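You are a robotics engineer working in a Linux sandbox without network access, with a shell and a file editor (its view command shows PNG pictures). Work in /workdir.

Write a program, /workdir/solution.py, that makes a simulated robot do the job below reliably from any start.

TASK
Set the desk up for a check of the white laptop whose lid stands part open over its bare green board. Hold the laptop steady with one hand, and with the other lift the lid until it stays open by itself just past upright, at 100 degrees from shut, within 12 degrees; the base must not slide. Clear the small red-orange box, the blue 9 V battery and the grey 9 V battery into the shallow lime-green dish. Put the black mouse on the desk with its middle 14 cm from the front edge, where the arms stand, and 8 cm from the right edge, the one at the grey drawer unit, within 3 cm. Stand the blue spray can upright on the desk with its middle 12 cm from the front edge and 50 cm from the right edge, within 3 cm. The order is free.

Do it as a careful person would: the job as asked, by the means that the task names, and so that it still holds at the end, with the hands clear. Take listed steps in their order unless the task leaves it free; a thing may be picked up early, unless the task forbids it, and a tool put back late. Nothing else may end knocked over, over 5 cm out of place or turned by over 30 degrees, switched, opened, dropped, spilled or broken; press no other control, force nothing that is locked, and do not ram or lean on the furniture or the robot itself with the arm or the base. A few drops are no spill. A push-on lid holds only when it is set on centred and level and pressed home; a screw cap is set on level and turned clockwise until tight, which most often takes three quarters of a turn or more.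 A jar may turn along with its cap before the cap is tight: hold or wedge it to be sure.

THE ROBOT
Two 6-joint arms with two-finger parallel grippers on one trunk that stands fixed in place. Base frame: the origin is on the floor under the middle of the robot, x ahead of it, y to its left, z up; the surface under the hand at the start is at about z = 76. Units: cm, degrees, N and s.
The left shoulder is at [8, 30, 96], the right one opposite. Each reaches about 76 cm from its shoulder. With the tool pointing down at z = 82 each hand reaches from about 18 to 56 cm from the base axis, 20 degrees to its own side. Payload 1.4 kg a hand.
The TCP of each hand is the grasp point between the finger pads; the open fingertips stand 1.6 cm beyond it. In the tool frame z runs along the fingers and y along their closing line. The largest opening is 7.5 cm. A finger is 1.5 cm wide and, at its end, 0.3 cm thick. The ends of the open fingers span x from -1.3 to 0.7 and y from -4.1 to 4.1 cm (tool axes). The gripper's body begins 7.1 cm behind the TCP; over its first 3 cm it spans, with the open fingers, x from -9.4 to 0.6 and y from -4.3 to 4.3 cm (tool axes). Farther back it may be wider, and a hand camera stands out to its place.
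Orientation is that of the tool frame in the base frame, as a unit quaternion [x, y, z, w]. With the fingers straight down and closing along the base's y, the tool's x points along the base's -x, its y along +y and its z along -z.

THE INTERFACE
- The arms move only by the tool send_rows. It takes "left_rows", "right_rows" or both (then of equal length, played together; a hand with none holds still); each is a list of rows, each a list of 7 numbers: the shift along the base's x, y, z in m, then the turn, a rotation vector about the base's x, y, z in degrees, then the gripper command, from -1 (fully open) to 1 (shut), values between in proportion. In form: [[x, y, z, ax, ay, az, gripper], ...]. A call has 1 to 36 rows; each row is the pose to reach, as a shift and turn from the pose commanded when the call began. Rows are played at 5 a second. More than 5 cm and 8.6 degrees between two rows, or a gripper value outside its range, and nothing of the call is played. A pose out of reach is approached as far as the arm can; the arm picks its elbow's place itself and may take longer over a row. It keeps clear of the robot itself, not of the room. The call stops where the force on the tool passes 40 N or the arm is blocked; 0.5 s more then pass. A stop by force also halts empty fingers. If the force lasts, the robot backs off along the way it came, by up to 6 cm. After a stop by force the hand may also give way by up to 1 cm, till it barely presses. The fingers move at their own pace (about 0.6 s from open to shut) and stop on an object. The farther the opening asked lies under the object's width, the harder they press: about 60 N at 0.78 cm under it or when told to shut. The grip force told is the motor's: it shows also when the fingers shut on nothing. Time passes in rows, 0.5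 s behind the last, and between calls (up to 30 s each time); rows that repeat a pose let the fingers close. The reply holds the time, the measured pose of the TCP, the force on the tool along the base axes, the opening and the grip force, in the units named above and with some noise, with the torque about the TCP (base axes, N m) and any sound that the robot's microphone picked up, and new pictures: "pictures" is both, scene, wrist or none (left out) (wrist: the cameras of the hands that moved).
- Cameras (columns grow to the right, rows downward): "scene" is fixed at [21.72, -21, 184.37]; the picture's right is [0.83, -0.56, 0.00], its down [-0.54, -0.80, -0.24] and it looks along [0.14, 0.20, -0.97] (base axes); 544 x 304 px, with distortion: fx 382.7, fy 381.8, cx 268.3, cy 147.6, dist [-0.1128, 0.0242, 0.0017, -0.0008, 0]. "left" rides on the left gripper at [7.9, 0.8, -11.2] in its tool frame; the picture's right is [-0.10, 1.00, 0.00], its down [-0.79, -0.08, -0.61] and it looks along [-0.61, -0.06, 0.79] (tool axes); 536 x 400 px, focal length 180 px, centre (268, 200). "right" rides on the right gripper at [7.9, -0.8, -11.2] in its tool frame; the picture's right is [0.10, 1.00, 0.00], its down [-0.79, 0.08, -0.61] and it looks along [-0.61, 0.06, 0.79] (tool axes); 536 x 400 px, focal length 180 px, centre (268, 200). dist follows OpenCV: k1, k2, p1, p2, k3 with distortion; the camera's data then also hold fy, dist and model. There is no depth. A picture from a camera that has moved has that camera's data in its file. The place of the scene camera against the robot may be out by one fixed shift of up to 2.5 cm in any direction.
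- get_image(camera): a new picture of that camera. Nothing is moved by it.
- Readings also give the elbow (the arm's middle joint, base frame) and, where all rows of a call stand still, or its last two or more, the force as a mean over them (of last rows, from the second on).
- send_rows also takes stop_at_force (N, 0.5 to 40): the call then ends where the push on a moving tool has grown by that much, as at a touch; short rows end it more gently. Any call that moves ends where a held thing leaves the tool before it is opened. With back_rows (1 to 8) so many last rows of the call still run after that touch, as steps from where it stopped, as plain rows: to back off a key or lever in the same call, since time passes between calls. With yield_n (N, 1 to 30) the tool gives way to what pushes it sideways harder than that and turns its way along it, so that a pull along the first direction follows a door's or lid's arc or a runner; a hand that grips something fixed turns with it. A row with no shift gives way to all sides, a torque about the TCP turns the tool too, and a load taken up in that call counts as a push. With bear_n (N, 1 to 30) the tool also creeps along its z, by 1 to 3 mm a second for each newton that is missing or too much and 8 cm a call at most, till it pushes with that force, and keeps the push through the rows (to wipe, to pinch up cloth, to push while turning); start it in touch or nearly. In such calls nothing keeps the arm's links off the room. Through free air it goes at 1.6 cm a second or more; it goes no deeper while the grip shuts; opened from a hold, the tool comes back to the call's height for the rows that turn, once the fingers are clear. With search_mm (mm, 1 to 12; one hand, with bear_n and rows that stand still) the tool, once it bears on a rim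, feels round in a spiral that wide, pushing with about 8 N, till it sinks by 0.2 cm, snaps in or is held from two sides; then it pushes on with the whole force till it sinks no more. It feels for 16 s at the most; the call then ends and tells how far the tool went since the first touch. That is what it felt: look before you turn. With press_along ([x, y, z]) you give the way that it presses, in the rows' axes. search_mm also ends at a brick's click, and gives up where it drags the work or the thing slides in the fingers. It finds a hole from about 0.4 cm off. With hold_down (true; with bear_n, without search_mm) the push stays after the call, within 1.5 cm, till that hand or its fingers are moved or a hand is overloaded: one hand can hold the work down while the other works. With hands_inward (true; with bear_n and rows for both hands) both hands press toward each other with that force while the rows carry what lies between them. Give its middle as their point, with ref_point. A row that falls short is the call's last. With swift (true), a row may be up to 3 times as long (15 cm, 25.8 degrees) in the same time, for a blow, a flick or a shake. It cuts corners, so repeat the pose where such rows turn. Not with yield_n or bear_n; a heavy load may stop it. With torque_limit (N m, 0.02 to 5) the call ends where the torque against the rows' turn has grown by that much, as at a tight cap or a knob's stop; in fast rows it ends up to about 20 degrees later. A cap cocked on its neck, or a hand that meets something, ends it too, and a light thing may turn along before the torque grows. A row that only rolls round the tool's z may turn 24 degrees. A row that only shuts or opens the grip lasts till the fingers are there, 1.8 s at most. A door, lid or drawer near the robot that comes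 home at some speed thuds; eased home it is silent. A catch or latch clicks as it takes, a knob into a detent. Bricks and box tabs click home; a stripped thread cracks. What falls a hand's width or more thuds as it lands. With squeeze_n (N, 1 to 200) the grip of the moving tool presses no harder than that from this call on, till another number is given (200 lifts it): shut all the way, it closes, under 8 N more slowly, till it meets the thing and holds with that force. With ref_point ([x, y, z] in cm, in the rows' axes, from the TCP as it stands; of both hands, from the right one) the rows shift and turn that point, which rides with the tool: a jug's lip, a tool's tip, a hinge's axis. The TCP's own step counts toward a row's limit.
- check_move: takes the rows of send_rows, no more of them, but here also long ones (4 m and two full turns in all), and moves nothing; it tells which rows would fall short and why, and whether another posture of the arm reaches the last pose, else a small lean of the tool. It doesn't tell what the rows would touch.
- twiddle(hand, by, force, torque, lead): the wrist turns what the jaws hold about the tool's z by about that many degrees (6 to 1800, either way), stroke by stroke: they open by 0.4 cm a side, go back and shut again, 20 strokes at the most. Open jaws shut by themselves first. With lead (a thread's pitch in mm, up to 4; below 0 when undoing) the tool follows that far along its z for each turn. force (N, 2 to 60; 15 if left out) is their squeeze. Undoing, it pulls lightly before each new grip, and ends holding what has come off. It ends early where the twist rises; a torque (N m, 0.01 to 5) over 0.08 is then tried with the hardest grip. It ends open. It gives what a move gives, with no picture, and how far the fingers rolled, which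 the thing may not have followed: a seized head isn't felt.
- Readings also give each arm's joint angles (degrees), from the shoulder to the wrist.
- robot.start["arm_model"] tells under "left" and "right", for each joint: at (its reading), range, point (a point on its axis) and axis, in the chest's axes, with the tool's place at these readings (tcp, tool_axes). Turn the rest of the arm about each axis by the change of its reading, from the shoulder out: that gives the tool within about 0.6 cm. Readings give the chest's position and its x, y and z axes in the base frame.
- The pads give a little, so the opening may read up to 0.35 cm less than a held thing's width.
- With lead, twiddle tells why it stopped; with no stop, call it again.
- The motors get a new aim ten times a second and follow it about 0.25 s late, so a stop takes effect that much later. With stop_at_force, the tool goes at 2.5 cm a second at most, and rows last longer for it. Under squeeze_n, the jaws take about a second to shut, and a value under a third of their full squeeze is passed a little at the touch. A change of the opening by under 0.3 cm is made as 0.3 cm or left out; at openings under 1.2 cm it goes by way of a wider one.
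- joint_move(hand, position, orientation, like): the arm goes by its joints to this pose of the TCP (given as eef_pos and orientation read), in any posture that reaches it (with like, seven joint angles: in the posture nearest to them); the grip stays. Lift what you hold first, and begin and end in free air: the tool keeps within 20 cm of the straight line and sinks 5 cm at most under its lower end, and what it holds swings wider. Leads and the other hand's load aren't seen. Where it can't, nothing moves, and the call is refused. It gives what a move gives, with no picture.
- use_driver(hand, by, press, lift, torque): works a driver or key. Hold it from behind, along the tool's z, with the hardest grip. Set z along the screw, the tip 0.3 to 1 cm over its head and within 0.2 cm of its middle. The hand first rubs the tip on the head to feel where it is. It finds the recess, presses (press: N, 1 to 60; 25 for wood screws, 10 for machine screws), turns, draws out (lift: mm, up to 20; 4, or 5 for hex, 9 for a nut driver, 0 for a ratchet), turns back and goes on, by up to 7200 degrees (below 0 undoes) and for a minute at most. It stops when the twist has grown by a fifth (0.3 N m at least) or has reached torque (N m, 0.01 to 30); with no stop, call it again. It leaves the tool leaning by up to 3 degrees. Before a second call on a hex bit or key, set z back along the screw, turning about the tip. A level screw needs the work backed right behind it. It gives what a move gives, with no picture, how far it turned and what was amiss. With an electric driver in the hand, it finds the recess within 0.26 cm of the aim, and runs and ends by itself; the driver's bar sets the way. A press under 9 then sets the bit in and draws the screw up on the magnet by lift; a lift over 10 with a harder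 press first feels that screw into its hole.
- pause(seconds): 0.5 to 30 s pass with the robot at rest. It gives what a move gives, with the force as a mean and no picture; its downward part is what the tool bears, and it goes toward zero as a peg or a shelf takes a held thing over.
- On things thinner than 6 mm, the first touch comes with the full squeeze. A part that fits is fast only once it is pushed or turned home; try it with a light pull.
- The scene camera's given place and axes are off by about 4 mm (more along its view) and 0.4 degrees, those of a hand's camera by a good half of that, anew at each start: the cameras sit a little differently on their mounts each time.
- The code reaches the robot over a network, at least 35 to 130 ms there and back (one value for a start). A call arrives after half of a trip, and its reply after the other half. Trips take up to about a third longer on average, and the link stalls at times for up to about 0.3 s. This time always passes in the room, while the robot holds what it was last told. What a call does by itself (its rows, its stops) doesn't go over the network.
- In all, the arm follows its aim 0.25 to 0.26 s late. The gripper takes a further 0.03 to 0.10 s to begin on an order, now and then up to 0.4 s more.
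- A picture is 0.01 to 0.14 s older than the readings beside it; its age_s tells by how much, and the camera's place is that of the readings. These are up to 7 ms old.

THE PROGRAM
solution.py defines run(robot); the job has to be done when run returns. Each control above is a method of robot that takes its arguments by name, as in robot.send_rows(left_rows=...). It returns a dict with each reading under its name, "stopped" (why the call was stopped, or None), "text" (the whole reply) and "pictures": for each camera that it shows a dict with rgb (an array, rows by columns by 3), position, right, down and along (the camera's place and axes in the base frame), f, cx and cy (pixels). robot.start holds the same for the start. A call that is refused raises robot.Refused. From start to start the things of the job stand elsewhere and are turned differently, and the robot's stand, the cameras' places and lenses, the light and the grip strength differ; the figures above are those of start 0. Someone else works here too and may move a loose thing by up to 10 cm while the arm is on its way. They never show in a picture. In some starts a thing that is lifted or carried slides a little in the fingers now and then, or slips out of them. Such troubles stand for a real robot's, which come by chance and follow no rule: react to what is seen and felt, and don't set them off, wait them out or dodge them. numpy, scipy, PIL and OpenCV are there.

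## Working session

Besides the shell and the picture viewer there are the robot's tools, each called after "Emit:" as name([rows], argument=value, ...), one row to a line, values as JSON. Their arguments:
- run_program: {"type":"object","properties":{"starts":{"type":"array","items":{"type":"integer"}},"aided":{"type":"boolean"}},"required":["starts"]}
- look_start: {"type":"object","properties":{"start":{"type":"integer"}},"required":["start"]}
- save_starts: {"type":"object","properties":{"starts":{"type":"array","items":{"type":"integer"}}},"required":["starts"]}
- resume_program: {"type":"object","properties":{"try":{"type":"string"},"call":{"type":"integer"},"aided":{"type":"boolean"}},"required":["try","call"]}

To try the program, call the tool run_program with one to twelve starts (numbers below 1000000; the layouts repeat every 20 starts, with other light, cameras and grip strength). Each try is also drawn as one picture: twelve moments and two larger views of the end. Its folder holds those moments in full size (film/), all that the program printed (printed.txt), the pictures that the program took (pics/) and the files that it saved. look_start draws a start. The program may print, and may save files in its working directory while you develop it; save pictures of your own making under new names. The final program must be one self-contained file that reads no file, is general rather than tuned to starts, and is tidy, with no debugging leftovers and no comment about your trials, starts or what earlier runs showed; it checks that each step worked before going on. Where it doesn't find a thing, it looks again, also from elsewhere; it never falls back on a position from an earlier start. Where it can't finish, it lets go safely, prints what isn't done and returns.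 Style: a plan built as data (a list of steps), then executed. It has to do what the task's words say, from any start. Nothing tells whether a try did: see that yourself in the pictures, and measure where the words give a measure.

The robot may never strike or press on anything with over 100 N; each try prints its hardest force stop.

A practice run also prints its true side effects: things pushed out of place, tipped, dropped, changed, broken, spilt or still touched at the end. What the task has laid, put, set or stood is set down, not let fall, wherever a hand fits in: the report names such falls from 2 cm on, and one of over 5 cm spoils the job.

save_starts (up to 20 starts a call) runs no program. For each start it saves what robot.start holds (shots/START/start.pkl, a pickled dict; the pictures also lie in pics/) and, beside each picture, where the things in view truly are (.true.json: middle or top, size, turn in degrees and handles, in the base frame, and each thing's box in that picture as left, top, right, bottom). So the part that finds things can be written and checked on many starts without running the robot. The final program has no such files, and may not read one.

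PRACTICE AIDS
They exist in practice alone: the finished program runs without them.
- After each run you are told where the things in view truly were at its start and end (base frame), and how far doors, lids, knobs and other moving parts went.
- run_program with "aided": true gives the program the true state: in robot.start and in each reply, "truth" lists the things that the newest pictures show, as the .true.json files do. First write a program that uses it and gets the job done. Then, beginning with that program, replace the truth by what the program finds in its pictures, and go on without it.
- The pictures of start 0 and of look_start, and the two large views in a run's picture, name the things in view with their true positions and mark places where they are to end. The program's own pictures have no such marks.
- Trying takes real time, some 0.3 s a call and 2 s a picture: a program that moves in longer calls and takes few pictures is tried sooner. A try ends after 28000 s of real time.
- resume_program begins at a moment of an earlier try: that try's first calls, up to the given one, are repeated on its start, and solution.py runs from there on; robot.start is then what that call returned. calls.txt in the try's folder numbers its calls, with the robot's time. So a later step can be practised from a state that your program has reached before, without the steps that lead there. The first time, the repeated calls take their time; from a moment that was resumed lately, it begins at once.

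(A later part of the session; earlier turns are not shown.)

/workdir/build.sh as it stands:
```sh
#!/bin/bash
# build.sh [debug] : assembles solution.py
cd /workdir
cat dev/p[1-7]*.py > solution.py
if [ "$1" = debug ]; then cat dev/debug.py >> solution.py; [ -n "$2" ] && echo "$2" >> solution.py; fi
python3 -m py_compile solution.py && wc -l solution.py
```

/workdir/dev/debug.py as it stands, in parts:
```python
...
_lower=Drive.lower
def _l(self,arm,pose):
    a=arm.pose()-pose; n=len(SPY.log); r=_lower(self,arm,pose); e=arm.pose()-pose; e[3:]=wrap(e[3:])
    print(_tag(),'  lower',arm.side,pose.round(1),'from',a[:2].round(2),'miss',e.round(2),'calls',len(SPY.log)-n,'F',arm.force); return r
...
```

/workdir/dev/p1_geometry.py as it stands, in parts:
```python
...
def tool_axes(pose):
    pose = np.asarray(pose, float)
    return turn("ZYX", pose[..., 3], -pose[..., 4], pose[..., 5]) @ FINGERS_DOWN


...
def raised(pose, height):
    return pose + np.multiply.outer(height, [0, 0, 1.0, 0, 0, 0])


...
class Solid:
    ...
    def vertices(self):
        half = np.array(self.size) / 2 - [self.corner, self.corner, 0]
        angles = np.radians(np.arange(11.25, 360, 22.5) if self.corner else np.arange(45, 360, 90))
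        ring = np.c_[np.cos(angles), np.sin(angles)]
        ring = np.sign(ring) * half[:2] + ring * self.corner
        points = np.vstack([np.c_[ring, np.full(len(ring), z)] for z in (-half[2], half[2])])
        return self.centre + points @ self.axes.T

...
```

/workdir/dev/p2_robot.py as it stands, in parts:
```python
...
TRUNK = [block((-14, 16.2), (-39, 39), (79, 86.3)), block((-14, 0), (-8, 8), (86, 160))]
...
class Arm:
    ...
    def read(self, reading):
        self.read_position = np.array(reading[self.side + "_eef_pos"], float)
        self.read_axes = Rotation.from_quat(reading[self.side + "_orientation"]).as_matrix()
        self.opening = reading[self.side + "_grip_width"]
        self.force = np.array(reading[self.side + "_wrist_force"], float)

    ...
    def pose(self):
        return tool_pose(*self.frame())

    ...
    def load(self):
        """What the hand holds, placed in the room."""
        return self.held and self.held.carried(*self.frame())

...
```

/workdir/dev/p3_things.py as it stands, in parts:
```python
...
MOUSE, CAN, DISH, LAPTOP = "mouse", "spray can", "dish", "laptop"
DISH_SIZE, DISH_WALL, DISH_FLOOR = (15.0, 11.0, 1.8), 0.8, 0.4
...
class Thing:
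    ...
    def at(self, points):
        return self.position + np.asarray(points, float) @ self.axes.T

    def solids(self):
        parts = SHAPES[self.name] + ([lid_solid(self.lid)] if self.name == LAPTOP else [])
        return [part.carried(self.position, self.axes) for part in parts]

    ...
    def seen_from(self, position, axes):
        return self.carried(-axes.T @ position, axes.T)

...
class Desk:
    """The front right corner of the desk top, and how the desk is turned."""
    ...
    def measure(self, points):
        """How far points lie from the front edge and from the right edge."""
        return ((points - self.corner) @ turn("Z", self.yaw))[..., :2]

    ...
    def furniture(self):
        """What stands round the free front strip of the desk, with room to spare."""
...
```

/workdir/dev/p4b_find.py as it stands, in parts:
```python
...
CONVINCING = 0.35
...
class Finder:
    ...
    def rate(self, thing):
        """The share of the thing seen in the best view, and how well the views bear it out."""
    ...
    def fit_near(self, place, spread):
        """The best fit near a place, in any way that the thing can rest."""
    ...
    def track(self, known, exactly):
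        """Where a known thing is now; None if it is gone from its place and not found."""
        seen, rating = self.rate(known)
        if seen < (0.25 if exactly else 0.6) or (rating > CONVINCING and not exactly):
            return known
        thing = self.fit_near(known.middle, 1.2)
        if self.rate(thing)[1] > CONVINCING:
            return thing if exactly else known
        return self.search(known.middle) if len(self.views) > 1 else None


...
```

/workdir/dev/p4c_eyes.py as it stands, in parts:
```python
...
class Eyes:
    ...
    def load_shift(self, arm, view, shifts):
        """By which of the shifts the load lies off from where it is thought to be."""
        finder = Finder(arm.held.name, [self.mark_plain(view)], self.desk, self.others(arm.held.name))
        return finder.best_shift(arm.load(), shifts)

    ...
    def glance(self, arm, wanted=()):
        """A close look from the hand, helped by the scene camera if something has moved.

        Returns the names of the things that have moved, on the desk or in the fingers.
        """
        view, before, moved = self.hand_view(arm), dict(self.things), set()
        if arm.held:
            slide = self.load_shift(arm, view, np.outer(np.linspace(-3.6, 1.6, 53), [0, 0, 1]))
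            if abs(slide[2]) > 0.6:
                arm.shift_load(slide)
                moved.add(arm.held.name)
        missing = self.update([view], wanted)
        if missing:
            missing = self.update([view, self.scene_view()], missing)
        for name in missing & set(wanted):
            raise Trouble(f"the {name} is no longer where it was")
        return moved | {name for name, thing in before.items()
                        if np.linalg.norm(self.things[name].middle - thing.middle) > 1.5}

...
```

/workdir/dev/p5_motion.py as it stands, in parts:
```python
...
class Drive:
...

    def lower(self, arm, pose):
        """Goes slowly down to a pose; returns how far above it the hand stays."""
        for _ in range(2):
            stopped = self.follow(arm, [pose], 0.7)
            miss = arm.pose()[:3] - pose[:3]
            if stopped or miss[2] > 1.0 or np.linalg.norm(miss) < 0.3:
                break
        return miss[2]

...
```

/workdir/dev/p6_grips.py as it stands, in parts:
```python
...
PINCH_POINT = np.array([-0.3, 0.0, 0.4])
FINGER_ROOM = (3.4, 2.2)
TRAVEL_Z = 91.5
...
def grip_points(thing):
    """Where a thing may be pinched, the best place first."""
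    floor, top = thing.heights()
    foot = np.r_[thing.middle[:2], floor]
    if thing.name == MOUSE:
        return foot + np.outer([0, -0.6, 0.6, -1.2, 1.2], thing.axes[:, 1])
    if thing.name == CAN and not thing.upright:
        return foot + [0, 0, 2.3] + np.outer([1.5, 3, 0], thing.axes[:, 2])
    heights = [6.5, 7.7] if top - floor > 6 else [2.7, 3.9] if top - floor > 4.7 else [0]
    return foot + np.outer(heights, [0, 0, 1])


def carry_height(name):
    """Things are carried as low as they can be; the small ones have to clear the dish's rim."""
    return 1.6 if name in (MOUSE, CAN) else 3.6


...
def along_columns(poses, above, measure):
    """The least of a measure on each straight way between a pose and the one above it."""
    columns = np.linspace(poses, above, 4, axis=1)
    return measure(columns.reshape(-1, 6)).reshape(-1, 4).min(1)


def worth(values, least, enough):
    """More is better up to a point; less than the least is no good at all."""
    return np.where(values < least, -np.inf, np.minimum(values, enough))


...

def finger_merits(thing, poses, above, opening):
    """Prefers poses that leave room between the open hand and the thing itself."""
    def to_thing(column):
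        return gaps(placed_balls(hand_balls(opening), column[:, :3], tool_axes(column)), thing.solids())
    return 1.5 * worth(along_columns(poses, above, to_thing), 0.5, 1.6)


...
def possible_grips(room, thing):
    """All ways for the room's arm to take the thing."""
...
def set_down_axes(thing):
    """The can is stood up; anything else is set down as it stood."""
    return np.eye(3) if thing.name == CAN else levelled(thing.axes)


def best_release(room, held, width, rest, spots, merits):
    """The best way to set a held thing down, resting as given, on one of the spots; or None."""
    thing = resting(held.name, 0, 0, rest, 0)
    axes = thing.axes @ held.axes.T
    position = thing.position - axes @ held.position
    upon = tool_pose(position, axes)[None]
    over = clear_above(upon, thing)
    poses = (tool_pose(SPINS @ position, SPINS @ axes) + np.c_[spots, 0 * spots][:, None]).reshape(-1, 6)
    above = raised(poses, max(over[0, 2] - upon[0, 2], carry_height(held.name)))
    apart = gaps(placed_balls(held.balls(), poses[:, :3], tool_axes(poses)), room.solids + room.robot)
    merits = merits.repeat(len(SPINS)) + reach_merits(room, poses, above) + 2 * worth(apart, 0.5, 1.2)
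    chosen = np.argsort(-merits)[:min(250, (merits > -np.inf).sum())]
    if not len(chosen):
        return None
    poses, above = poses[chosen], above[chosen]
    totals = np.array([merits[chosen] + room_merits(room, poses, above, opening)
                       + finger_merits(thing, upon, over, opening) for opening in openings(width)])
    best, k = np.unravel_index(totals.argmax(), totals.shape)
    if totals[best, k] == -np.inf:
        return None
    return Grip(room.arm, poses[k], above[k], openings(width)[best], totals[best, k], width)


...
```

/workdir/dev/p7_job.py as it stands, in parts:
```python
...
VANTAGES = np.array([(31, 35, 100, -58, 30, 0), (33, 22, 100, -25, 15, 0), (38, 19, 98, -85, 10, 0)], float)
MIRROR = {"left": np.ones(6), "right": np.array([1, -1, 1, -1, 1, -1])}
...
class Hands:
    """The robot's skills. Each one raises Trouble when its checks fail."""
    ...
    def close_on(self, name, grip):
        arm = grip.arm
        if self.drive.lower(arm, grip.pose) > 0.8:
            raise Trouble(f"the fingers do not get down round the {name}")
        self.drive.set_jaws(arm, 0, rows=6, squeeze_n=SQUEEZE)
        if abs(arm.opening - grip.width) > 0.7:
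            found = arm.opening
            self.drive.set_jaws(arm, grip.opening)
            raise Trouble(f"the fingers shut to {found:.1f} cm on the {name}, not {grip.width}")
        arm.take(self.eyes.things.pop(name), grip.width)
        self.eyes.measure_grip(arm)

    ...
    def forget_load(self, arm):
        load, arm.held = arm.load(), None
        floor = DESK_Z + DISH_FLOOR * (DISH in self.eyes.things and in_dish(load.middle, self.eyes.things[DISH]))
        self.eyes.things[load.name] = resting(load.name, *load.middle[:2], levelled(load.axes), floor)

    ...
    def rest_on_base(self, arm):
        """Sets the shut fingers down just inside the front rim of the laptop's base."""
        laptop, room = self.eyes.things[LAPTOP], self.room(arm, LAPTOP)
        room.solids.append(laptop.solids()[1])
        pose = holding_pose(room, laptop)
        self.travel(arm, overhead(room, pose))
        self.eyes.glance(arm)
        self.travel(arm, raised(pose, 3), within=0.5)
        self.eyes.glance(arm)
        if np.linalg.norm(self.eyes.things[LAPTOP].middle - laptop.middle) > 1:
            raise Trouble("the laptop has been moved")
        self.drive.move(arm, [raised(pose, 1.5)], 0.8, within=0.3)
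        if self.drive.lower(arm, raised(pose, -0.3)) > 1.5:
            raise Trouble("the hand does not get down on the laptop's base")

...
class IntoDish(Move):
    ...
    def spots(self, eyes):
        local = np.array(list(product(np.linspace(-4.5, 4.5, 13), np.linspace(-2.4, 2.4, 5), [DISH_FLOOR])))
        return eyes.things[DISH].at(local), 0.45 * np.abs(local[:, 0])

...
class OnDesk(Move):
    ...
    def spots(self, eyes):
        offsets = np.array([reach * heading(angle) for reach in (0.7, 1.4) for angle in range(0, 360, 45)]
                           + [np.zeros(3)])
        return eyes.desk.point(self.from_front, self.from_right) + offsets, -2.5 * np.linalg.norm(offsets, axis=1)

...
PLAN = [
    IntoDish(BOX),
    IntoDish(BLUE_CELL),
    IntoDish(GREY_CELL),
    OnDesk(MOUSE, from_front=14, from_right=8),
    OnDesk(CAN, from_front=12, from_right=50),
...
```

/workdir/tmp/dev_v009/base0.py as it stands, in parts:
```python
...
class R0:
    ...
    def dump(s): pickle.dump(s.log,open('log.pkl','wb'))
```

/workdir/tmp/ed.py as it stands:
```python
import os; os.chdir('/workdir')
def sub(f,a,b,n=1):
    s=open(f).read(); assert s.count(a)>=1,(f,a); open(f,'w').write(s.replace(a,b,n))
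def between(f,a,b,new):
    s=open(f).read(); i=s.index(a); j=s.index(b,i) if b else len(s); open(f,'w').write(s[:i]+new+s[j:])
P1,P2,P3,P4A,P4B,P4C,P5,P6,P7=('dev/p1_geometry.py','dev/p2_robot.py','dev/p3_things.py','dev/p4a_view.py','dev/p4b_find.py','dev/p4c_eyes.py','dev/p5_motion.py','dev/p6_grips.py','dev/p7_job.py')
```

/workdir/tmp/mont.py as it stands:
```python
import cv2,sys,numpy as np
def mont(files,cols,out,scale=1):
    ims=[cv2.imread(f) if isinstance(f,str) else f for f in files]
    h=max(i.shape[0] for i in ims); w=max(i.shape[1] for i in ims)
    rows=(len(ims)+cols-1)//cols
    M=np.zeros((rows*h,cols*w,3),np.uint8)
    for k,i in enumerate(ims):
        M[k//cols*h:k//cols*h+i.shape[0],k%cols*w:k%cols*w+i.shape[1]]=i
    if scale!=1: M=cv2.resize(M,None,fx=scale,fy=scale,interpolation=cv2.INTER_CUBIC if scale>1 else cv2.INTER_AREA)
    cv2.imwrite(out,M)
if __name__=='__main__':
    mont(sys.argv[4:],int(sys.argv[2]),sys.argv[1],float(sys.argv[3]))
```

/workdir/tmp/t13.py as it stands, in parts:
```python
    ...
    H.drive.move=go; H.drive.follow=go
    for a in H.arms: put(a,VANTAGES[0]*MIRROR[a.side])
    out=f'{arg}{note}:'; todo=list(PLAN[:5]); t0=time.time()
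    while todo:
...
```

View /workdir/tmp/a.png

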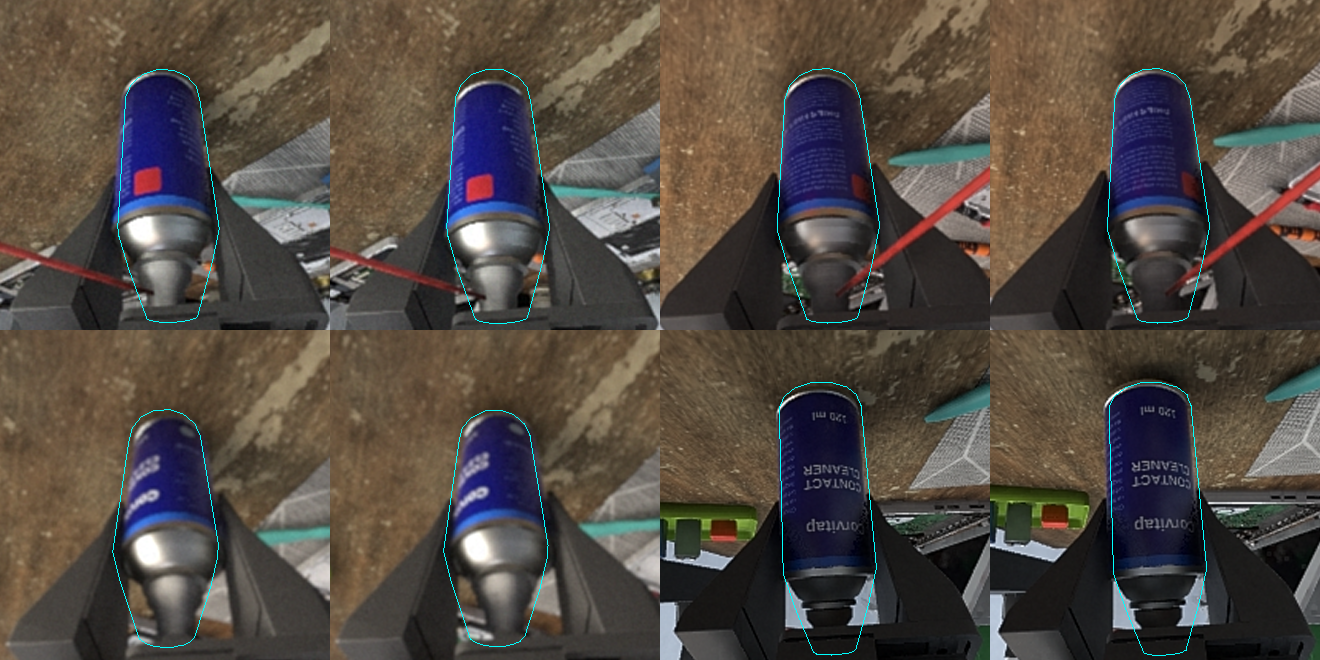

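```bash
cd /workdir/tmp; cat > e24.py <<'E'
from ed import *
sub(P4B,'''        thing = self.fit_near(known.middle, 1.2)
        if self.rate(thing)[1] > CONVINCING:
''','''        thing = self.fit_near(known.middle, 1.2)
        seen, rating = self.rate(thing)
        if seen > 0.2 and rating > CONVINCING and self.desk.measure(thing.middle).min() > 0:
''')
sub(P4C,'''            slide = self.load_shift(arm, view, np.outer(np.linspace(-3.6, 1.6, 53), [0, 0, 1]))
            if abs(slide[2]) > 0.6:
''','''            # A load only slides down; it can seem to rise by no more than it seemed to sink.
            slide = self.load_shift(arm, view, np.outer(np.arange(arm.slid, -3.6, -0.1), [0, 0, 1]))
            if abs(slide[2]) > 0.75:
''')
sub(P6,'''def finger_merits(thing, poses, above, opening):''','''def finger_merits(thing, poses, above, opening, least=0.5):''')
sub(P6,'''worth(along_columns(poses, above, to_thing), 0.5, 1.6)''','''worth(along_columns(poses, above, to_thing), least, 1.6)''')
sub(P6,'''+ finger_merits(thing, upon, over, opening) for opening''','''+ finger_merits(thing, upon, over, opening, -np.inf) for opening''')
sub(P6,'''    heights = [6.5, 7.7] if top - floor > 6 else [2.7, 3.9] if top - floor > 4.7 else [0]
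''','''    height = top - floor
    heights = [6.5, 7.7] if height > 6 else [2.7, 3.9] if height > 4.7 else [min(height, 2.3)]
''')
sub(P6,'return 1.6 if name in (MOUSE, CAN) else 3.6','return 1.7 if name in (MOUSE, CAN) else 3.7')
sub(P5,'''    def lower(self, arm, pose):
        """Goes slowly down to a pose; returns how far above it the hand stays."""
        for _ in range(2):''','''    def lower(self, arm, pose, passes=1):
        """Goes slowly down to a pose; returns how far above it the hand stays."""
        for _ in range(passes):''')
sub(P7,'self.drive.lower(arm, grip.pose) > 0.8','self.drive.lower(arm, grip.pose, passes=2) > 0.8')
sub(P7,'self.drive.lower(arm, raised(pose, -0.3)) > 1.5','self.drive.lower(arm, raised(pose, -0.3), passes=2) > 1.5')
sub('dev/debug.py','def _l(self,arm,pose):','def _l(self,arm,pose,**k):')
sub('dev/debug.py','r=_lower(self,arm,pose)','r=_lower(self,arm,pose,**k)')
E
python3 e24.py; cd /workdir; ./build.sh debug; cd tmp; (timeout 560 python3 t13.py $(for s in 0 1 2 3 4 5 6 7 8 9; do echo $s:1 $s:101; done) > o1.txt 2>&1 &) ; timeout 560 python3 t13.py $(for s in 10 11 12 13 14 15 16 17 18 19; do echo $s:1 $s:101; done) > o2.txt 2>&1; sleep 5; cat o1.txt o2.txt | cut -c1-260
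```

```text
1799 solution.py
0:1 spra@[29. 48.] mous@[4. 7.]: | red- r p20 5.3/9.6 | blue l p10 4.7/10.0 | grey r p10 5.2/7.6 | mous r p10 5.3/8.1 | spra l p30 4.1/8.1 16s
0:101 grey@[21. 22.] blue@[23. 39.]: | red- l p-10 5.1/9.5 | blue l p0 5.0/8.8 | mous r p-10 4.8/8.1 | spra l p30 4.0/8.1 | TROUBLE grey no room to take 16s
1:1 blue@[27. 41.] spra@[29. 66.]: | red- l p10 5.6/9.5 | blue l p10 5.6/9.9 | grey r p10 5.6/7.6 | mous r p10 5.3/8.1 | spra l p30 4.0/8.1 14s
1:101 red-@[13. 47.] mous@[ 4. 17.]: | red- l p10 5.6/9.5 | grey r p10 5.6/10.0 | mous r p10 5.1/8.1 | spra l p20 4.0/7.7 | blue l p40 4.3/7.9 15s
2:1 blue@[23. 48.] red-@[15. 68.]: | red- l p10 5.6/9.6 | blue l p40 4.5/9.6 | grey r p10 5.2/7.6 | mous r p10 5.4/8.1 | spra l p-30 4.1/8.1 13s
2:101 grey@[13. 20.] mous@[3. 8.]: | red- l p0 5.2/9.3 | blue l p20 5.2/9.7 | grey l p10 4.6/5.1 UP1.4 | mous r p10 5.2/8.1 | spra l p-30 4.1/8.1 12s
3:1 blue@[21. 35.] grey@[18. 31.]: | red- l p10 5.5/8.3 | blue r p0 5.3/8.9 | grey r p0 5.5/7.7 | spra l p40 4.1/7.6 | mous r p-10 4.1/8.1 17s
3:101 grey@[14. 24.] spra@[26. 59.]: | red- l p0 5.4/9.0 | blue l p0 5.5/9.1 | spra l p30 4.7/4.7 | mous r p-10 4.1/8.1 | TROUBLE grey no room to take 17s
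4:1 spra@[30. 59.] grey@[18.  7.]: | red- r p10 5.7/9.5 | blue l p10 5.3/9.9 | grey r p10 5.4/7.8 | mous r p-10 4.7/8.1 | spra l p20 4.0/7.7 13s
4:101 spra@[22. 61.] grey@[14. 19.]: | red- r p10 5.7/9.5 | blue l p10 5.3/9.9 | mous r p-10 4.7/8.1 | grey r p20 1.9/5.0 | TROUBLE spra no room to take 13s
5:1 blue@[16. 55.] mous@[13. 13.]: | red- l p0 5.6/9.6 | blue l p0 5.1/8.2 | grey r p10 4.6/8.3 | mous r p10 5.3/8.1 | spra r p40 4.1/7.6 17s
5:101 red-@[24. 37.] spra@[19. 47.]: | red- r p40 4.4/9.3 | blue l p0 5.3/9.3 | grey l p30 5.0/5.3 | mous r p10 5.4/8.1 | TROUBLE spra no room to take 15s
6:1 spra@[25. 60.] grey@[21. 21.]: | red- l p0 5.5/9.6 | blue l p20 5.1/9.5 | grey l p30 4.8/7.2 | mous r p10 5.3/8.1 | spra l p-30 4.2/8.0 12s
6:101 grey@[12. 16.] blue@[25. 49.]: | blue l p10 4.8/9.1 | grey r p10 5.5/6.6 | mous r p10 5.3/8.1 | red- l p40 4.4/5.8 | spra l p30 4.0/8.1 12s
7:1 red-@[19. 46.] mous@[ 4. 15.]: | red- l p10 5.5/9.4 | blue l p0 5.6/9.7 | grey r p0 5.4/7.5 | spra l p30 3.9/7.9 | TROUBLE mous no room to take 15s
7:101 mous@[ 5. 11.] spra@[29. 60.]: | red- l p10 5.3/9.1 | blue l p0 5.6/9.7 | grey r p0 5.4/7.8 | spra l p30 4.4/3.5 | mous r p-10 3.7/8.1 16s
8:1 red-@[15. 41.] spra@[25. 56.]: | red- l p10 5.3/9.1 | blue l p10 5.4/10.0 | grey l p10 4.8/8.2 UP0.7 | mous r p10 5.4/8.1 | spra l p30 4.1/8.0 17s
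8:101 blue@[27. 46.] mous@[6. 7.]: | red- l p0 5.3/9.6 | blue l p20 5.1/9.0 | grey l p10 4.8/7.9 | mous r p10 5.0/8.1 | spra l p20 4.0/7.7 13s
9:1 spra@[25. 65.] grey@[20. 18.]: | red- l p10 5.4/9.7 | blue l p10 5.5/8.9 | grey r p10 5.3/8.1 | mous r p0 4.0/8.1 | spra l p10 3.9/7.6 16s
9:101 mous@[ 5. 13.] blue@[28. 40.]: | red- l p10 5.4/9.0 | blue l p30 4.8/8.0 | grey r p10 4.4/8.5 | mous r p-10 4.9/8.1 | spra l p-30 4.1/8.1 15s
10:1 grey@[12. 16.] spra@[24. 56.]: | red- r p10 5.5/9.2 | blue l p-20 4.7/9.9 | grey r p10 5.6/7.9 | mous r p10 5.4/8.1 | spra l p20 3.9/7.7 16s
10:101 red-@[10. 48.] grey@[12. 12.]: | red- l p10 5.6/9.4 | mous r p10 4.8/3.3 | spra l p10 4.0/7.6 | blue l p10 5.4/9.9 | TROUBLE grey no room to take 16s
11:1 blue@[17. 46.] red-@[29. 44.]: | red- l p10 5.4/9.3 | blue l p10 5.7/9.8 | grey r p0 4.5/7.0 | mous r p0 5.0/8.1 | spra l p10 4.1/7.6 14s
11:101 grey@[17. 15.] mous@[ 7. 14.]: | red- l p-10 5.2/9.5 | blue l p10 5.6/9.9 | mous r p0 5.3/8.1 | spra l p10 4.1/7.6 | grey l p20 1.7/4.9 16s
12:1 red-@[28. 43.] spra@[17. 53.]: | red- l p10 5.1/9.2 | blue l p10 5.3/9.9 | grey r p10 5.5/7.7 | mous r p10 5.2/8.1 | spra l p-30 4.2/8.0 14s
12:101 spra@[22. 56.] blue@[27. 44.]: | red- l p10 5.5/9.6 | blue l p10 5.7/8.9 | grey r p10 4.7/8.0 | mous r p10 5.2/8.1 | TROUBLE spra no room to take 14s
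13:1 blue@[22. 46.] red-@[ 9. 57.]: | red- l p10 5.6/9.7 | blue l p10 5.5/9.9 | grey r p10 5.7/7.4 | mous r p-10 5.0/8.1 | spra l p-30 4.1/8.1 15s
13:101 grey@[18. 17.] red-@[ 3. 51.]: | red- r p10 5.6/9.5 | blue l p0 5.6/10.0 | grey r p10 4.5/5.3 UP1.4 | mous r p-10 5.0/8.1 | spra l p-30 4.1/8.0 15s
14:1 red-@[16. 45.] mous@[ 3. 18.]: | red- l p-20 4.4/9.4 | blue l p40 4.7/9.2 | grey r p10 5.5/5.8 | spra l p10 4.0/7.6 | mous r p-10 2.2/8.1 14s
14:101 mous@[ 3. 23.] blue@[27. 56.]: | grey l p10 5.6/9.7 | spra l p10 4.0/7.6 | blue l p0 5.4/8.8 | TROUBLE red- no room to take | TROUBLE mous no room to take 16s
15:1 mous@[ 6. 18.] grey@[18. 15.]: | grey r p0 5.4/9.8 | mous r p10 5.3/8.1 | blue r p30 4.2/9.6 | spra l p30 4.0/8.1 | red- l p0 5.2/7.0 UP3.0 25s
15:101 grey@[17. 18.] spra@[24. 58.]: | red- l p-10 4.7/8.8 | grey r p10 5.7/8.9 | spra l p30 4.5/3.5 | blue l p20 4.3/8.6 | mous r p40 3.9/8.0 19s
16:1 red-@[14. 62.] spra@[22. 56.]: | blue l p10 5.5/9.9 | grey r p10 5.2/9.9 | mous r p-10 4.7/8.1 | spra l p-30 4.2/8.0 | red- l p0 4.2/7.6 17s
16:101 grey@[18.  5.] blue@[28. 44.]: | blue l p10 5.5/9.1 | grey r p10 5.4/6.9 | mous r p-10 4.7/8.1 | spra l p10 4.0/7.6 | TROUBLE red- no room to take 12s
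17:1 spra@[24. 59.] red-@[15. 46.]: | red- r p20 5.3/9.6 | blue l p10 5.7/9.9 | grey r p10 5.2/7.6 | mous r p10 5.4/8.1 | spra l p10 4.1/7.6 15s
17:101 spra@[26. 56.] blue@[29. 40.]: | red- l p10 5.2/9.2 | blue l p10 5.5/9.0 | mous r p10 5.4/8.1 | grey l p30 4.2/6.5 | TROUBLE spra no room to take 14s
18:1 blue@[21. 46.] spra@[21. 52.]: | red- l p10 5.7/9.6 | grey r p10 5.2/9.8 | mous r p10 5.4/8.1 | blue l p10 4.4/7.9 | spra l p10 4.1/7.6 18s
18:101 grey@[7. 5.] blue@[32. 44.]: | red- l p10 5.7/9.6 | blue l p30 4.6/9.0 | mous r p10 5.4/8.1 | spra l p40 4.1/7.6 | TROUBLE grey no room to take 13s
19:1 blue@[22. 42.] spra@[31. 63.]: | red- l p40 4.5/8.9 | blue l p0 5.4/9.9 | grey r p10 5.3/5.7 UP0.7 | mous r p-10 4.7/8.1 | spra l p20 3.7/7.7 16s
19:101 mous@[7. 4.] blue@[17. 45.]: | blue l p10 5.6/9.2 | grey r p0 5.4/9.9 | mous r p10 5.2/8.1 | spra l p10 4.1/7.6 | TROUBLE red- no room to take 17s
```

```bash
cd /workdir/tmp; python3 - <<'E'
s=open('t13.py').read()
s=s.replace("        for a in H.arms:\n            if a.held: H.forget_load(a)","        pickle.dump(({n:(t.position,t.axes,t.lid) for n,t in E.things.items()},(E.desk.corner,E.desk.yaw),step.name,s),open(f'fail_{arg}_{step.name[:4]}.pkl','wb'))\n        for a in H.arms:\n            if a.held: H.forget_load(a)")
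open('t13.py','w').write(s)
E
rm -f fail_*; (python3 t13.py 0:101 3:101 4:101 5:101 7:1 10:101 > o1.txt &); python3 t13.py 12:101 14:101 16:101 17:101 18:101 19:101 > o2.txt; sleep 8
cat > t14.py <<'E'
from ds import *
from mont import mont
class R: Refused=ValueError
ims=[]
for f in sorted(glob.glob('fail_*.pkl')):
    th,desk,name,s=pickle.load(open(f,'rb')); st,T=load(s); r=R(); r.start=st; H=Hands(r); E=H.eyes; E.things={n:Thing(n,*x) for n,x in th.items()}; E.desk=Desk(*desk)
    for a in H.arms: p=VANTAGES[0]*MIRROR[a.side]; a.read_position,a.read_axes=p[:3].copy(),tool_axes(p)
    step=[x for x in PLAN if x.name==name][0]; t=E.things[name]; o=f
    for a in H.arms:
        room=H.room(a,name); g=possible_grips(room,t); o+=f' | {a.side} {len(g)} grips'
        ok=0
        for x in sorted(g,key=lambda g:-g.merit)[:10]: ok+=best_release(room,t.seen_from(x.pose[:3],tool_axes(x.pose)),x.width,set_down_axes(t),*step.spots(E)) is not None
        o+=f' {ok} rel'
    print(o)
    im=np.full((300,400,3),255,np.uint8); P=lambda p:np.int32(np.c_[(45-p[:,1])*5,(70-p[:,0])*5])
    for so in E.desk.furniture()+TRUNK[:1]: cv2.polylines(im,[cv2.convexHull(P(so.vertices()))],True,(150,150,150),1)
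    for n,x in E.things.items():
        for so in x.solids(): cv2.polylines(im,[cv2.convexHull(P(so.vertices()))],True,(0,0,255) if n==name else (0,0,0),1)
    cv2.putText(im,f[5:-4],(5,15),0,.5,(255,0,0),1); ims.append(im)
mont(ims,4,'a.png')
E
rm a.png; python3 t14.py
```

```text
fail_0:101_grey.pkl | left 6 grips 0 rel | right 20 grips 0 rel
fail_10:101_grey.pkl | left 0 grips 0 rel | right 1 grips 0 rel
fail_12:101_spra.pkl | left 15 grips 0 rel | right 0 grips 0 rel
fail_14:101_mous.pkl | left 0 grips 0 rel | right 0 grips 0 rel
fail_14:101_red-.pkl | left 9 grips 0 rel | right 0 grips 0 rel
fail_16:101_red-.pkl | left 3 grips 0 rel | right 0 grips 0 rel
fail_17:101_spra.pkl | left 16 grips 0 rel | right 0 grips 0 rel
fail_18:101_grey.pkl | left 1 grips 0 rel | right 11 grips 0 rel
fail_19:101_red-.pkl | left 23 grips 0 rel | right 0 grips 0 rel
fail_3:101_grey.pkl | left 7 grips 0 rel | right 14 grips 0 rel
fail_4:101_spra.pkl | left 16 grips 0 rel | right 0 grips 0 rel
fail_5:101_spra.pkl | left 11 grips 0 rel | right 23 grips 0 rel
fail_7:1_mous.pkl | left 0 grips 0 rel | right 0 grips 0 rel
```

View /workdir/tmp/a.png

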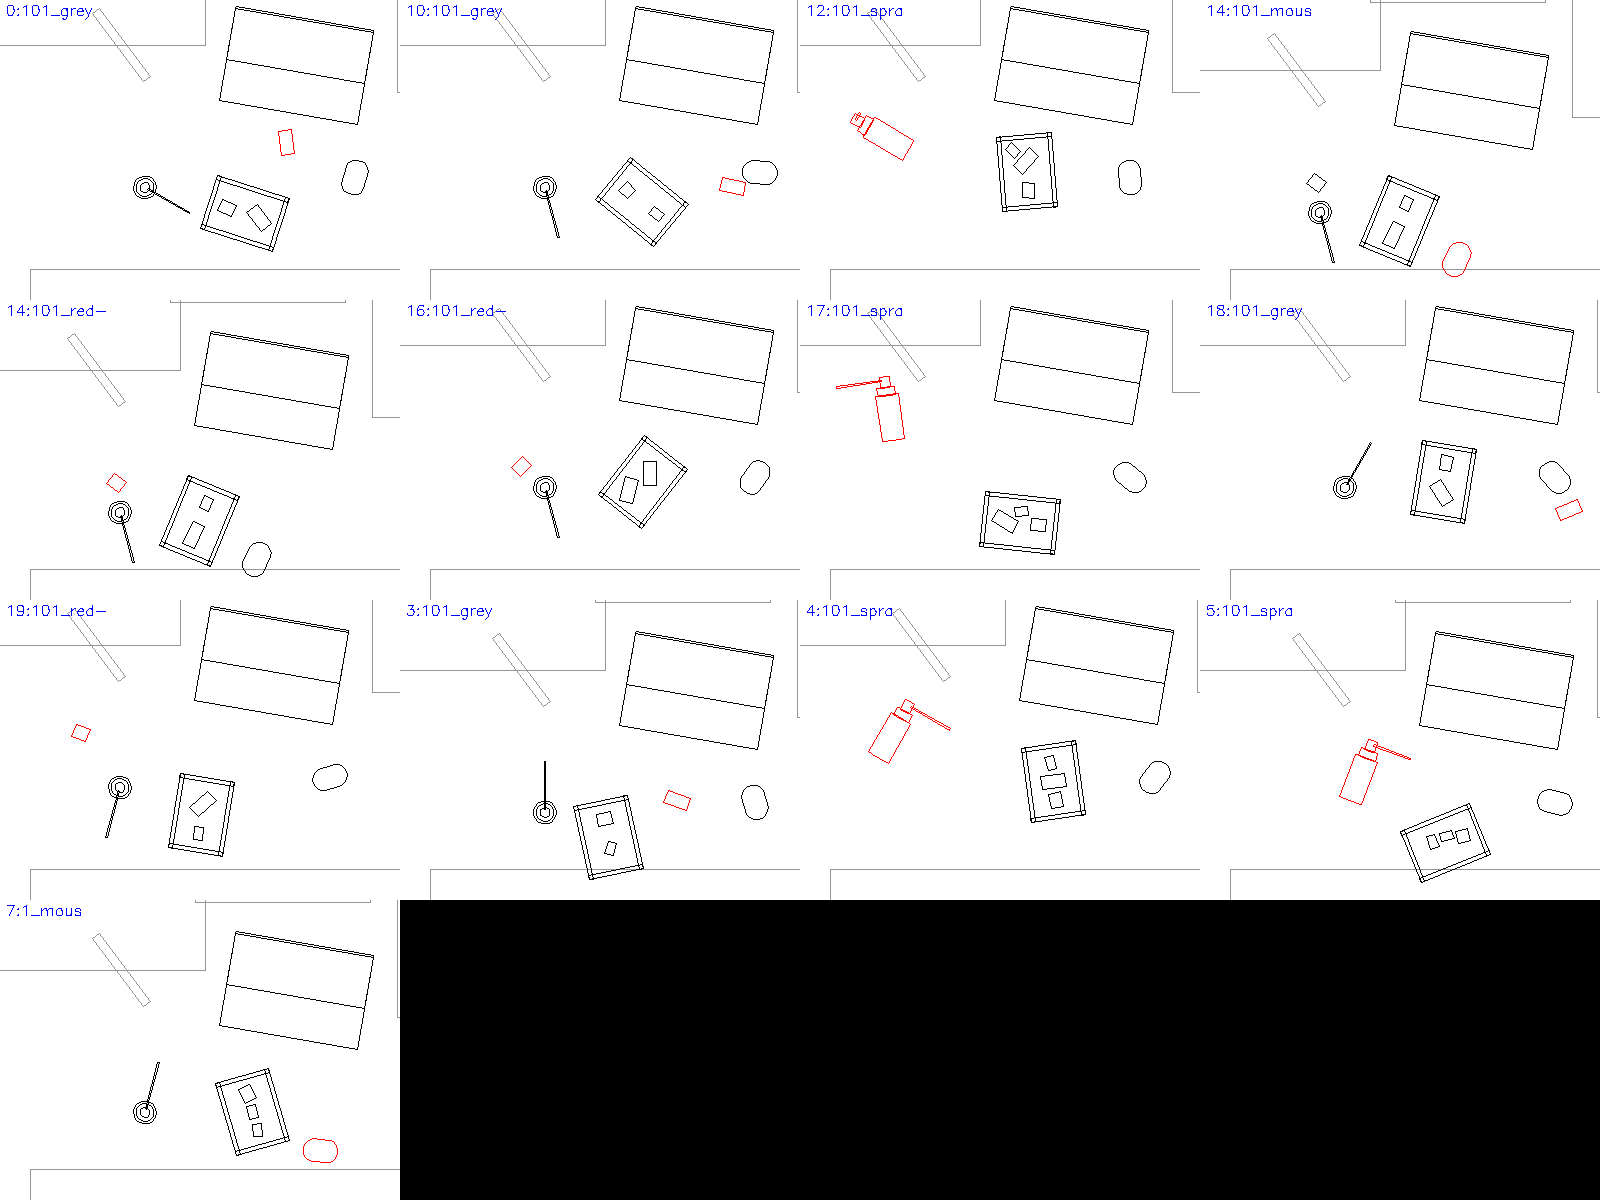

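```bash
cd /workdir/tmp; cat > e25.py <<'E'
from ed import *
sub(P6,'FINGER_ROOM = (3.4, 2.2)','FINGER_ROOM = (3.4, 2.2, 1.3)')
sub(P6,'2 * worth(apart, 0.5, 1.2)','2 * worth(apart, 0.2, 1.1)')
sub(P7,'''        local = np.array(list(product(np.linspace(-4.5, 4.5, 13), np.linspace(-2.4, 2.4, 5), [DISH_FLOOR])))
        return eyes.things[DISH].at(local), 0.45 * np.abs(local[:, 0])''','''        """The ends of the dish are filled first, which leaves room for what follows."""
        local = np.array(list(product(np.linspace(-4.8, 4.8, 13), np.linspace(-2.6, 2.6, 5), [DISH_FLOOR])))
        return eyes.things[DISH].at(local), np.abs(local) @ [0.8, 0.25, 0]''')
E
python3 e25.py; rm -f fail_*; (python3 t13.py 0:101 3:101 10:101 2:101 11:101 13:101 15:1 0 1 2 3 4 5 6 7 8 9 > o1.txt &); python3 t13.py 14:101 16:101 18:101 19:101 6:101 10 11 12 13 14 15 16 17 18 19 > o2.txt; sleep 45; cat o1.txt o2.txt
```

```text
0:101 grey@[21. 22.] blue@[23. 39.]: | red- l p-10 5.1/10.8 | blue r p10 4.8/9.6 | mous r p-10 4.8/7.9 | spra l p30 4.0/7.9 | TROUBLE grey no room to take 24s
3:101 grey@[14. 24.] spra@[26. 59.]: | red- l p0 5.4/10.3 | blue l p0 5.5/9.3 | grey r p0 5.6/4.4 | spra l p40 4.3/4.9 | mous r p-10 4.1/7.9 25s
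10:101 red-@[10. 48.] grey@[12. 12.]: | red- l p10 5.6/10.7 | mous r p10 4.8/3.3 | spra l p10 4.0/7.4 | blue l p10 5.4/11.2 | grey r p0 2.6/3.9 UP0.7 30s
2:101 grey@[13. 20.] mous@[3. 8.]: | red- l p0 5.2/10.6 | blue l p20 5.2/11.0 | grey l p10 4.6/5.8 | mous r p10 5.2/7.9 | spra l p-30 4.1/7.9 18s
11:101 grey@[17. 15.] mous@[ 7. 14.]: | red- l p-10 5.2/10.8 | blue l p10 5.6/11.2 | mous r p0 5.3/7.9 | spra l p10 4.1/7.4 | grey r p10 1.9/5.8 26s
13:101 grey@[18. 17.] red-@[ 3. 51.]: | red- r p10 5.6/10.8 | blue l p0 5.6/11.3 | mous r p-10 5.0/7.9 | spra l p40 4.0/7.4 | grey l p30 4.0/5.7 UP1.4 25s
15:1 mous@[ 6. 18.] grey@[18. 15.]: | grey r p10 5.3/11.2 | mous r p10 5.3/7.9 | blue r p30 4.2/11.2 | spra l p30 4.0/7.9 | red- l p0 5.2/8.9 33s
0: | red- l p-10 5.1/10.8 | blue l p0 5.0/10.6 | grey r p10 5.5/8.2 | mous r p-10 4.8/7.9 | spra l p30 4.0/7.9 24s
1: | red- l p10 5.6/10.8 | grey r p10 5.6/11.2 | mous r p10 5.3/7.9 | spra l p20 4.0/7.5 | blue l p40 3.5/9.8 23s
2: | red- l p0 5.2/10.6 | blue l p20 5.2/11.0 | grey r p10 5.2/8.6 | mous r p10 5.4/7.9 | spra l p-30 4.1/7.9 17s
3: | red- l p0 5.4/10.3 | blue l p0 5.5/9.3 | grey l p0 5.3/7.0 | spra l p40 4.1/7.4 | mous r p-10 4.1/7.9 27s
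4: | red- r p10 5.7/10.8 | blue l p10 5.3/11.2 | grey r p10 5.5/8.1 | mous r p-10 4.7/7.9 | spra l p10 4.1/7.4 21s
5: | red- l p0 5.6/10.9 | grey r p0 5.3/9.9 | blue l p40 4.5/7.7 | mous r p10 5.4/7.9 | spra r p40 4.1/7.4 29s
6: | blue l p20 5.1/10.9 | grey r p10 5.6/11.2 | mous r p10 5.3/7.9 | red- l p30 4.4/9.0 | spra l p30 4.0/7.9 25s
7: | red- l p10 5.5/10.6 | blue l p0 5.6/10.9 | spra l p30 3.9/7.7 | mous r p0 3.6/7.9 | grey l p40 3.1/10.6 31s
8: | red- l p0 5.3/10.9 | blue l p10 5.4/11.2 | grey l p10 5.6/7.8 | mous r p10 5.4/7.9 | spra l p20 4.0/7.5 23s
9: | red- l p10 5.4/10.2 | blue l p10 5.5/9.8 | grey r p10 5.5/9.4 | spra l p-30 4.1/7.9 | mous r p0 4.0/7.9 24s
14:101 mous@[ 3. 23.] blue@[27. 56.]: | grey l p10 5.6/11.1 | spra l p10 4.0/7.4 | blue l p0 5.4/9.6 | red- l p0 4.5/8.9 | TROUBLE mous no room to take 28s
16:101 grey@[18.  5.] blue@[28. 44.]: | blue l p10 5.5/9.8 | grey r p10 5.4/8.9 | mous r p-10 4.7/7.9 | spra l p10 4.0/7.4 | TROUBLE red- no room to take 19s
18:101 grey@[7. 5.] blue@[32. 44.]: | red- l p10 5.7/10.9 | blue l p30 4.6/9.4 | mous r p10 5.4/7.9 | spra l p40 4.1/7.4 | TROUBLE grey no room to take 21s
19:101 mous@[7. 4.] blue@[17. 45.]: | blue l p10 5.6/9.8 | grey r p0 5.4/11.2 | mous r p10 5.2/7.9 | spra l p10 4.1/7.4 | red- l p10 5.3/7.5 27s
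6:101 grey@[12. 16.] blue@[25. 49.]: | blue l p10 4.8/9.6 | grey r p10 5.5/8.9 | mous r p10 5.3/7.9 | spra l p30 4.0/7.9 | TROUBLE red- no room to take 20s
10: | red- r p10 5.5/10.5 | grey r p10 5.5/11.2 | mous r p10 5.4/7.9 | spra l p10 4.0/7.4 | blue r p30 4.1/9.8 31s
11: | red- l p-10 5.2/10.8 | blue l p10 5.6/11.2 | grey r p0 4.5/10.1 | mous r p0 5.0/7.9 | spra l p10 4.1/7.4 23s
12: | red- l p10 5.5/10.9 | blue l p10 5.3/11.2 | mous r p10 5.2/7.9 | grey r p10 4.4/10.2 | spra l p10 4.1/7.4 23s
13: | red- l p10 5.5/10.8 | blue l p0 5.6/11.3 | grey r p0 5.6/8.2 | mous r p-10 5.0/7.9 | spra l p-30 4.1/7.9 25s
14: | blue l p40 4.7/9.9 | grey r p0 5.2/10.9 | mous r p-10 4.9/7.9 | spra l p10 4.0/7.4 | red- l p0 4.5/8.9 29s
15: | grey r p10 5.3/11.2 | blue r p30 4.2/11.2 | spra l p30 4.0/7.9 | red- l p0 5.2/8.9 | mous r p40 3.9/7.8 31s
16: | blue l p10 5.5/11.2 | grey r p10 5.2/10.9 | mous r p-10 4.7/7.9 | red- l p-20 4.1/8.9 | spra l p10 4.0/7.4 26s
17: | red- r p40 4.8/10.9 | blue l p10 5.1/10.4 | grey r p10 5.2/8.2 | mous r p10 5.4/7.9 | spra l p20 4.0/7.5 23s
18: | red- l p10 5.7/10.9 | blue l p0 5.4/11.2 | grey r p0 5.3/8.8 UP0.7 | mous r p10 5.4/7.9 | spra l p40 4.1/7.4 28s
19: | blue l p0 5.5/11.0 | grey r p0 5.4/11.2 | mous r p-10 4.7/7.9 | spra l p10 4.1/7.4 | red- l p10 5.3/8.8 26s
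```

```bash
cd /workdir/tmp; rm a.png; python3 t14.py
```

```text
fail_0:101_grey.pkl | left 6 grips 0 rel | right 20 grips 0 rel
fail_14:101_mous.pkl | left 0 grips 0 rel | right 0 grips 0 rel
fail_16:101_red-.pkl | left 5 grips 0 rel | right 0 grips 0 rel
fail_18:101_grey.pkl | left 1 grips 0 rel | right 19 grips 0 rel
fail_6:101_red-.pkl | left 13 grips 0 rel | right 0 grips 0 rel
```

View /workdir/tmp/a.png

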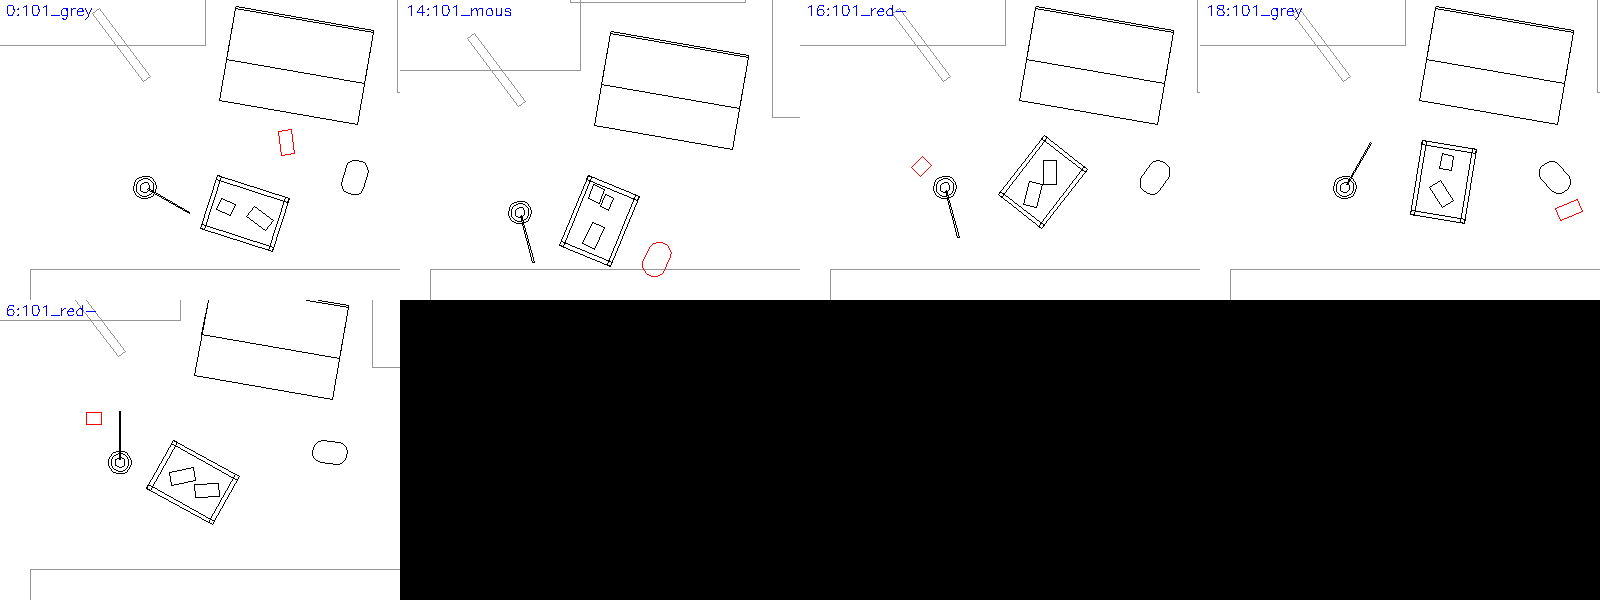

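```bash
cd /workdir; ./build.sh debug
```

```text
1800 solution.py
```

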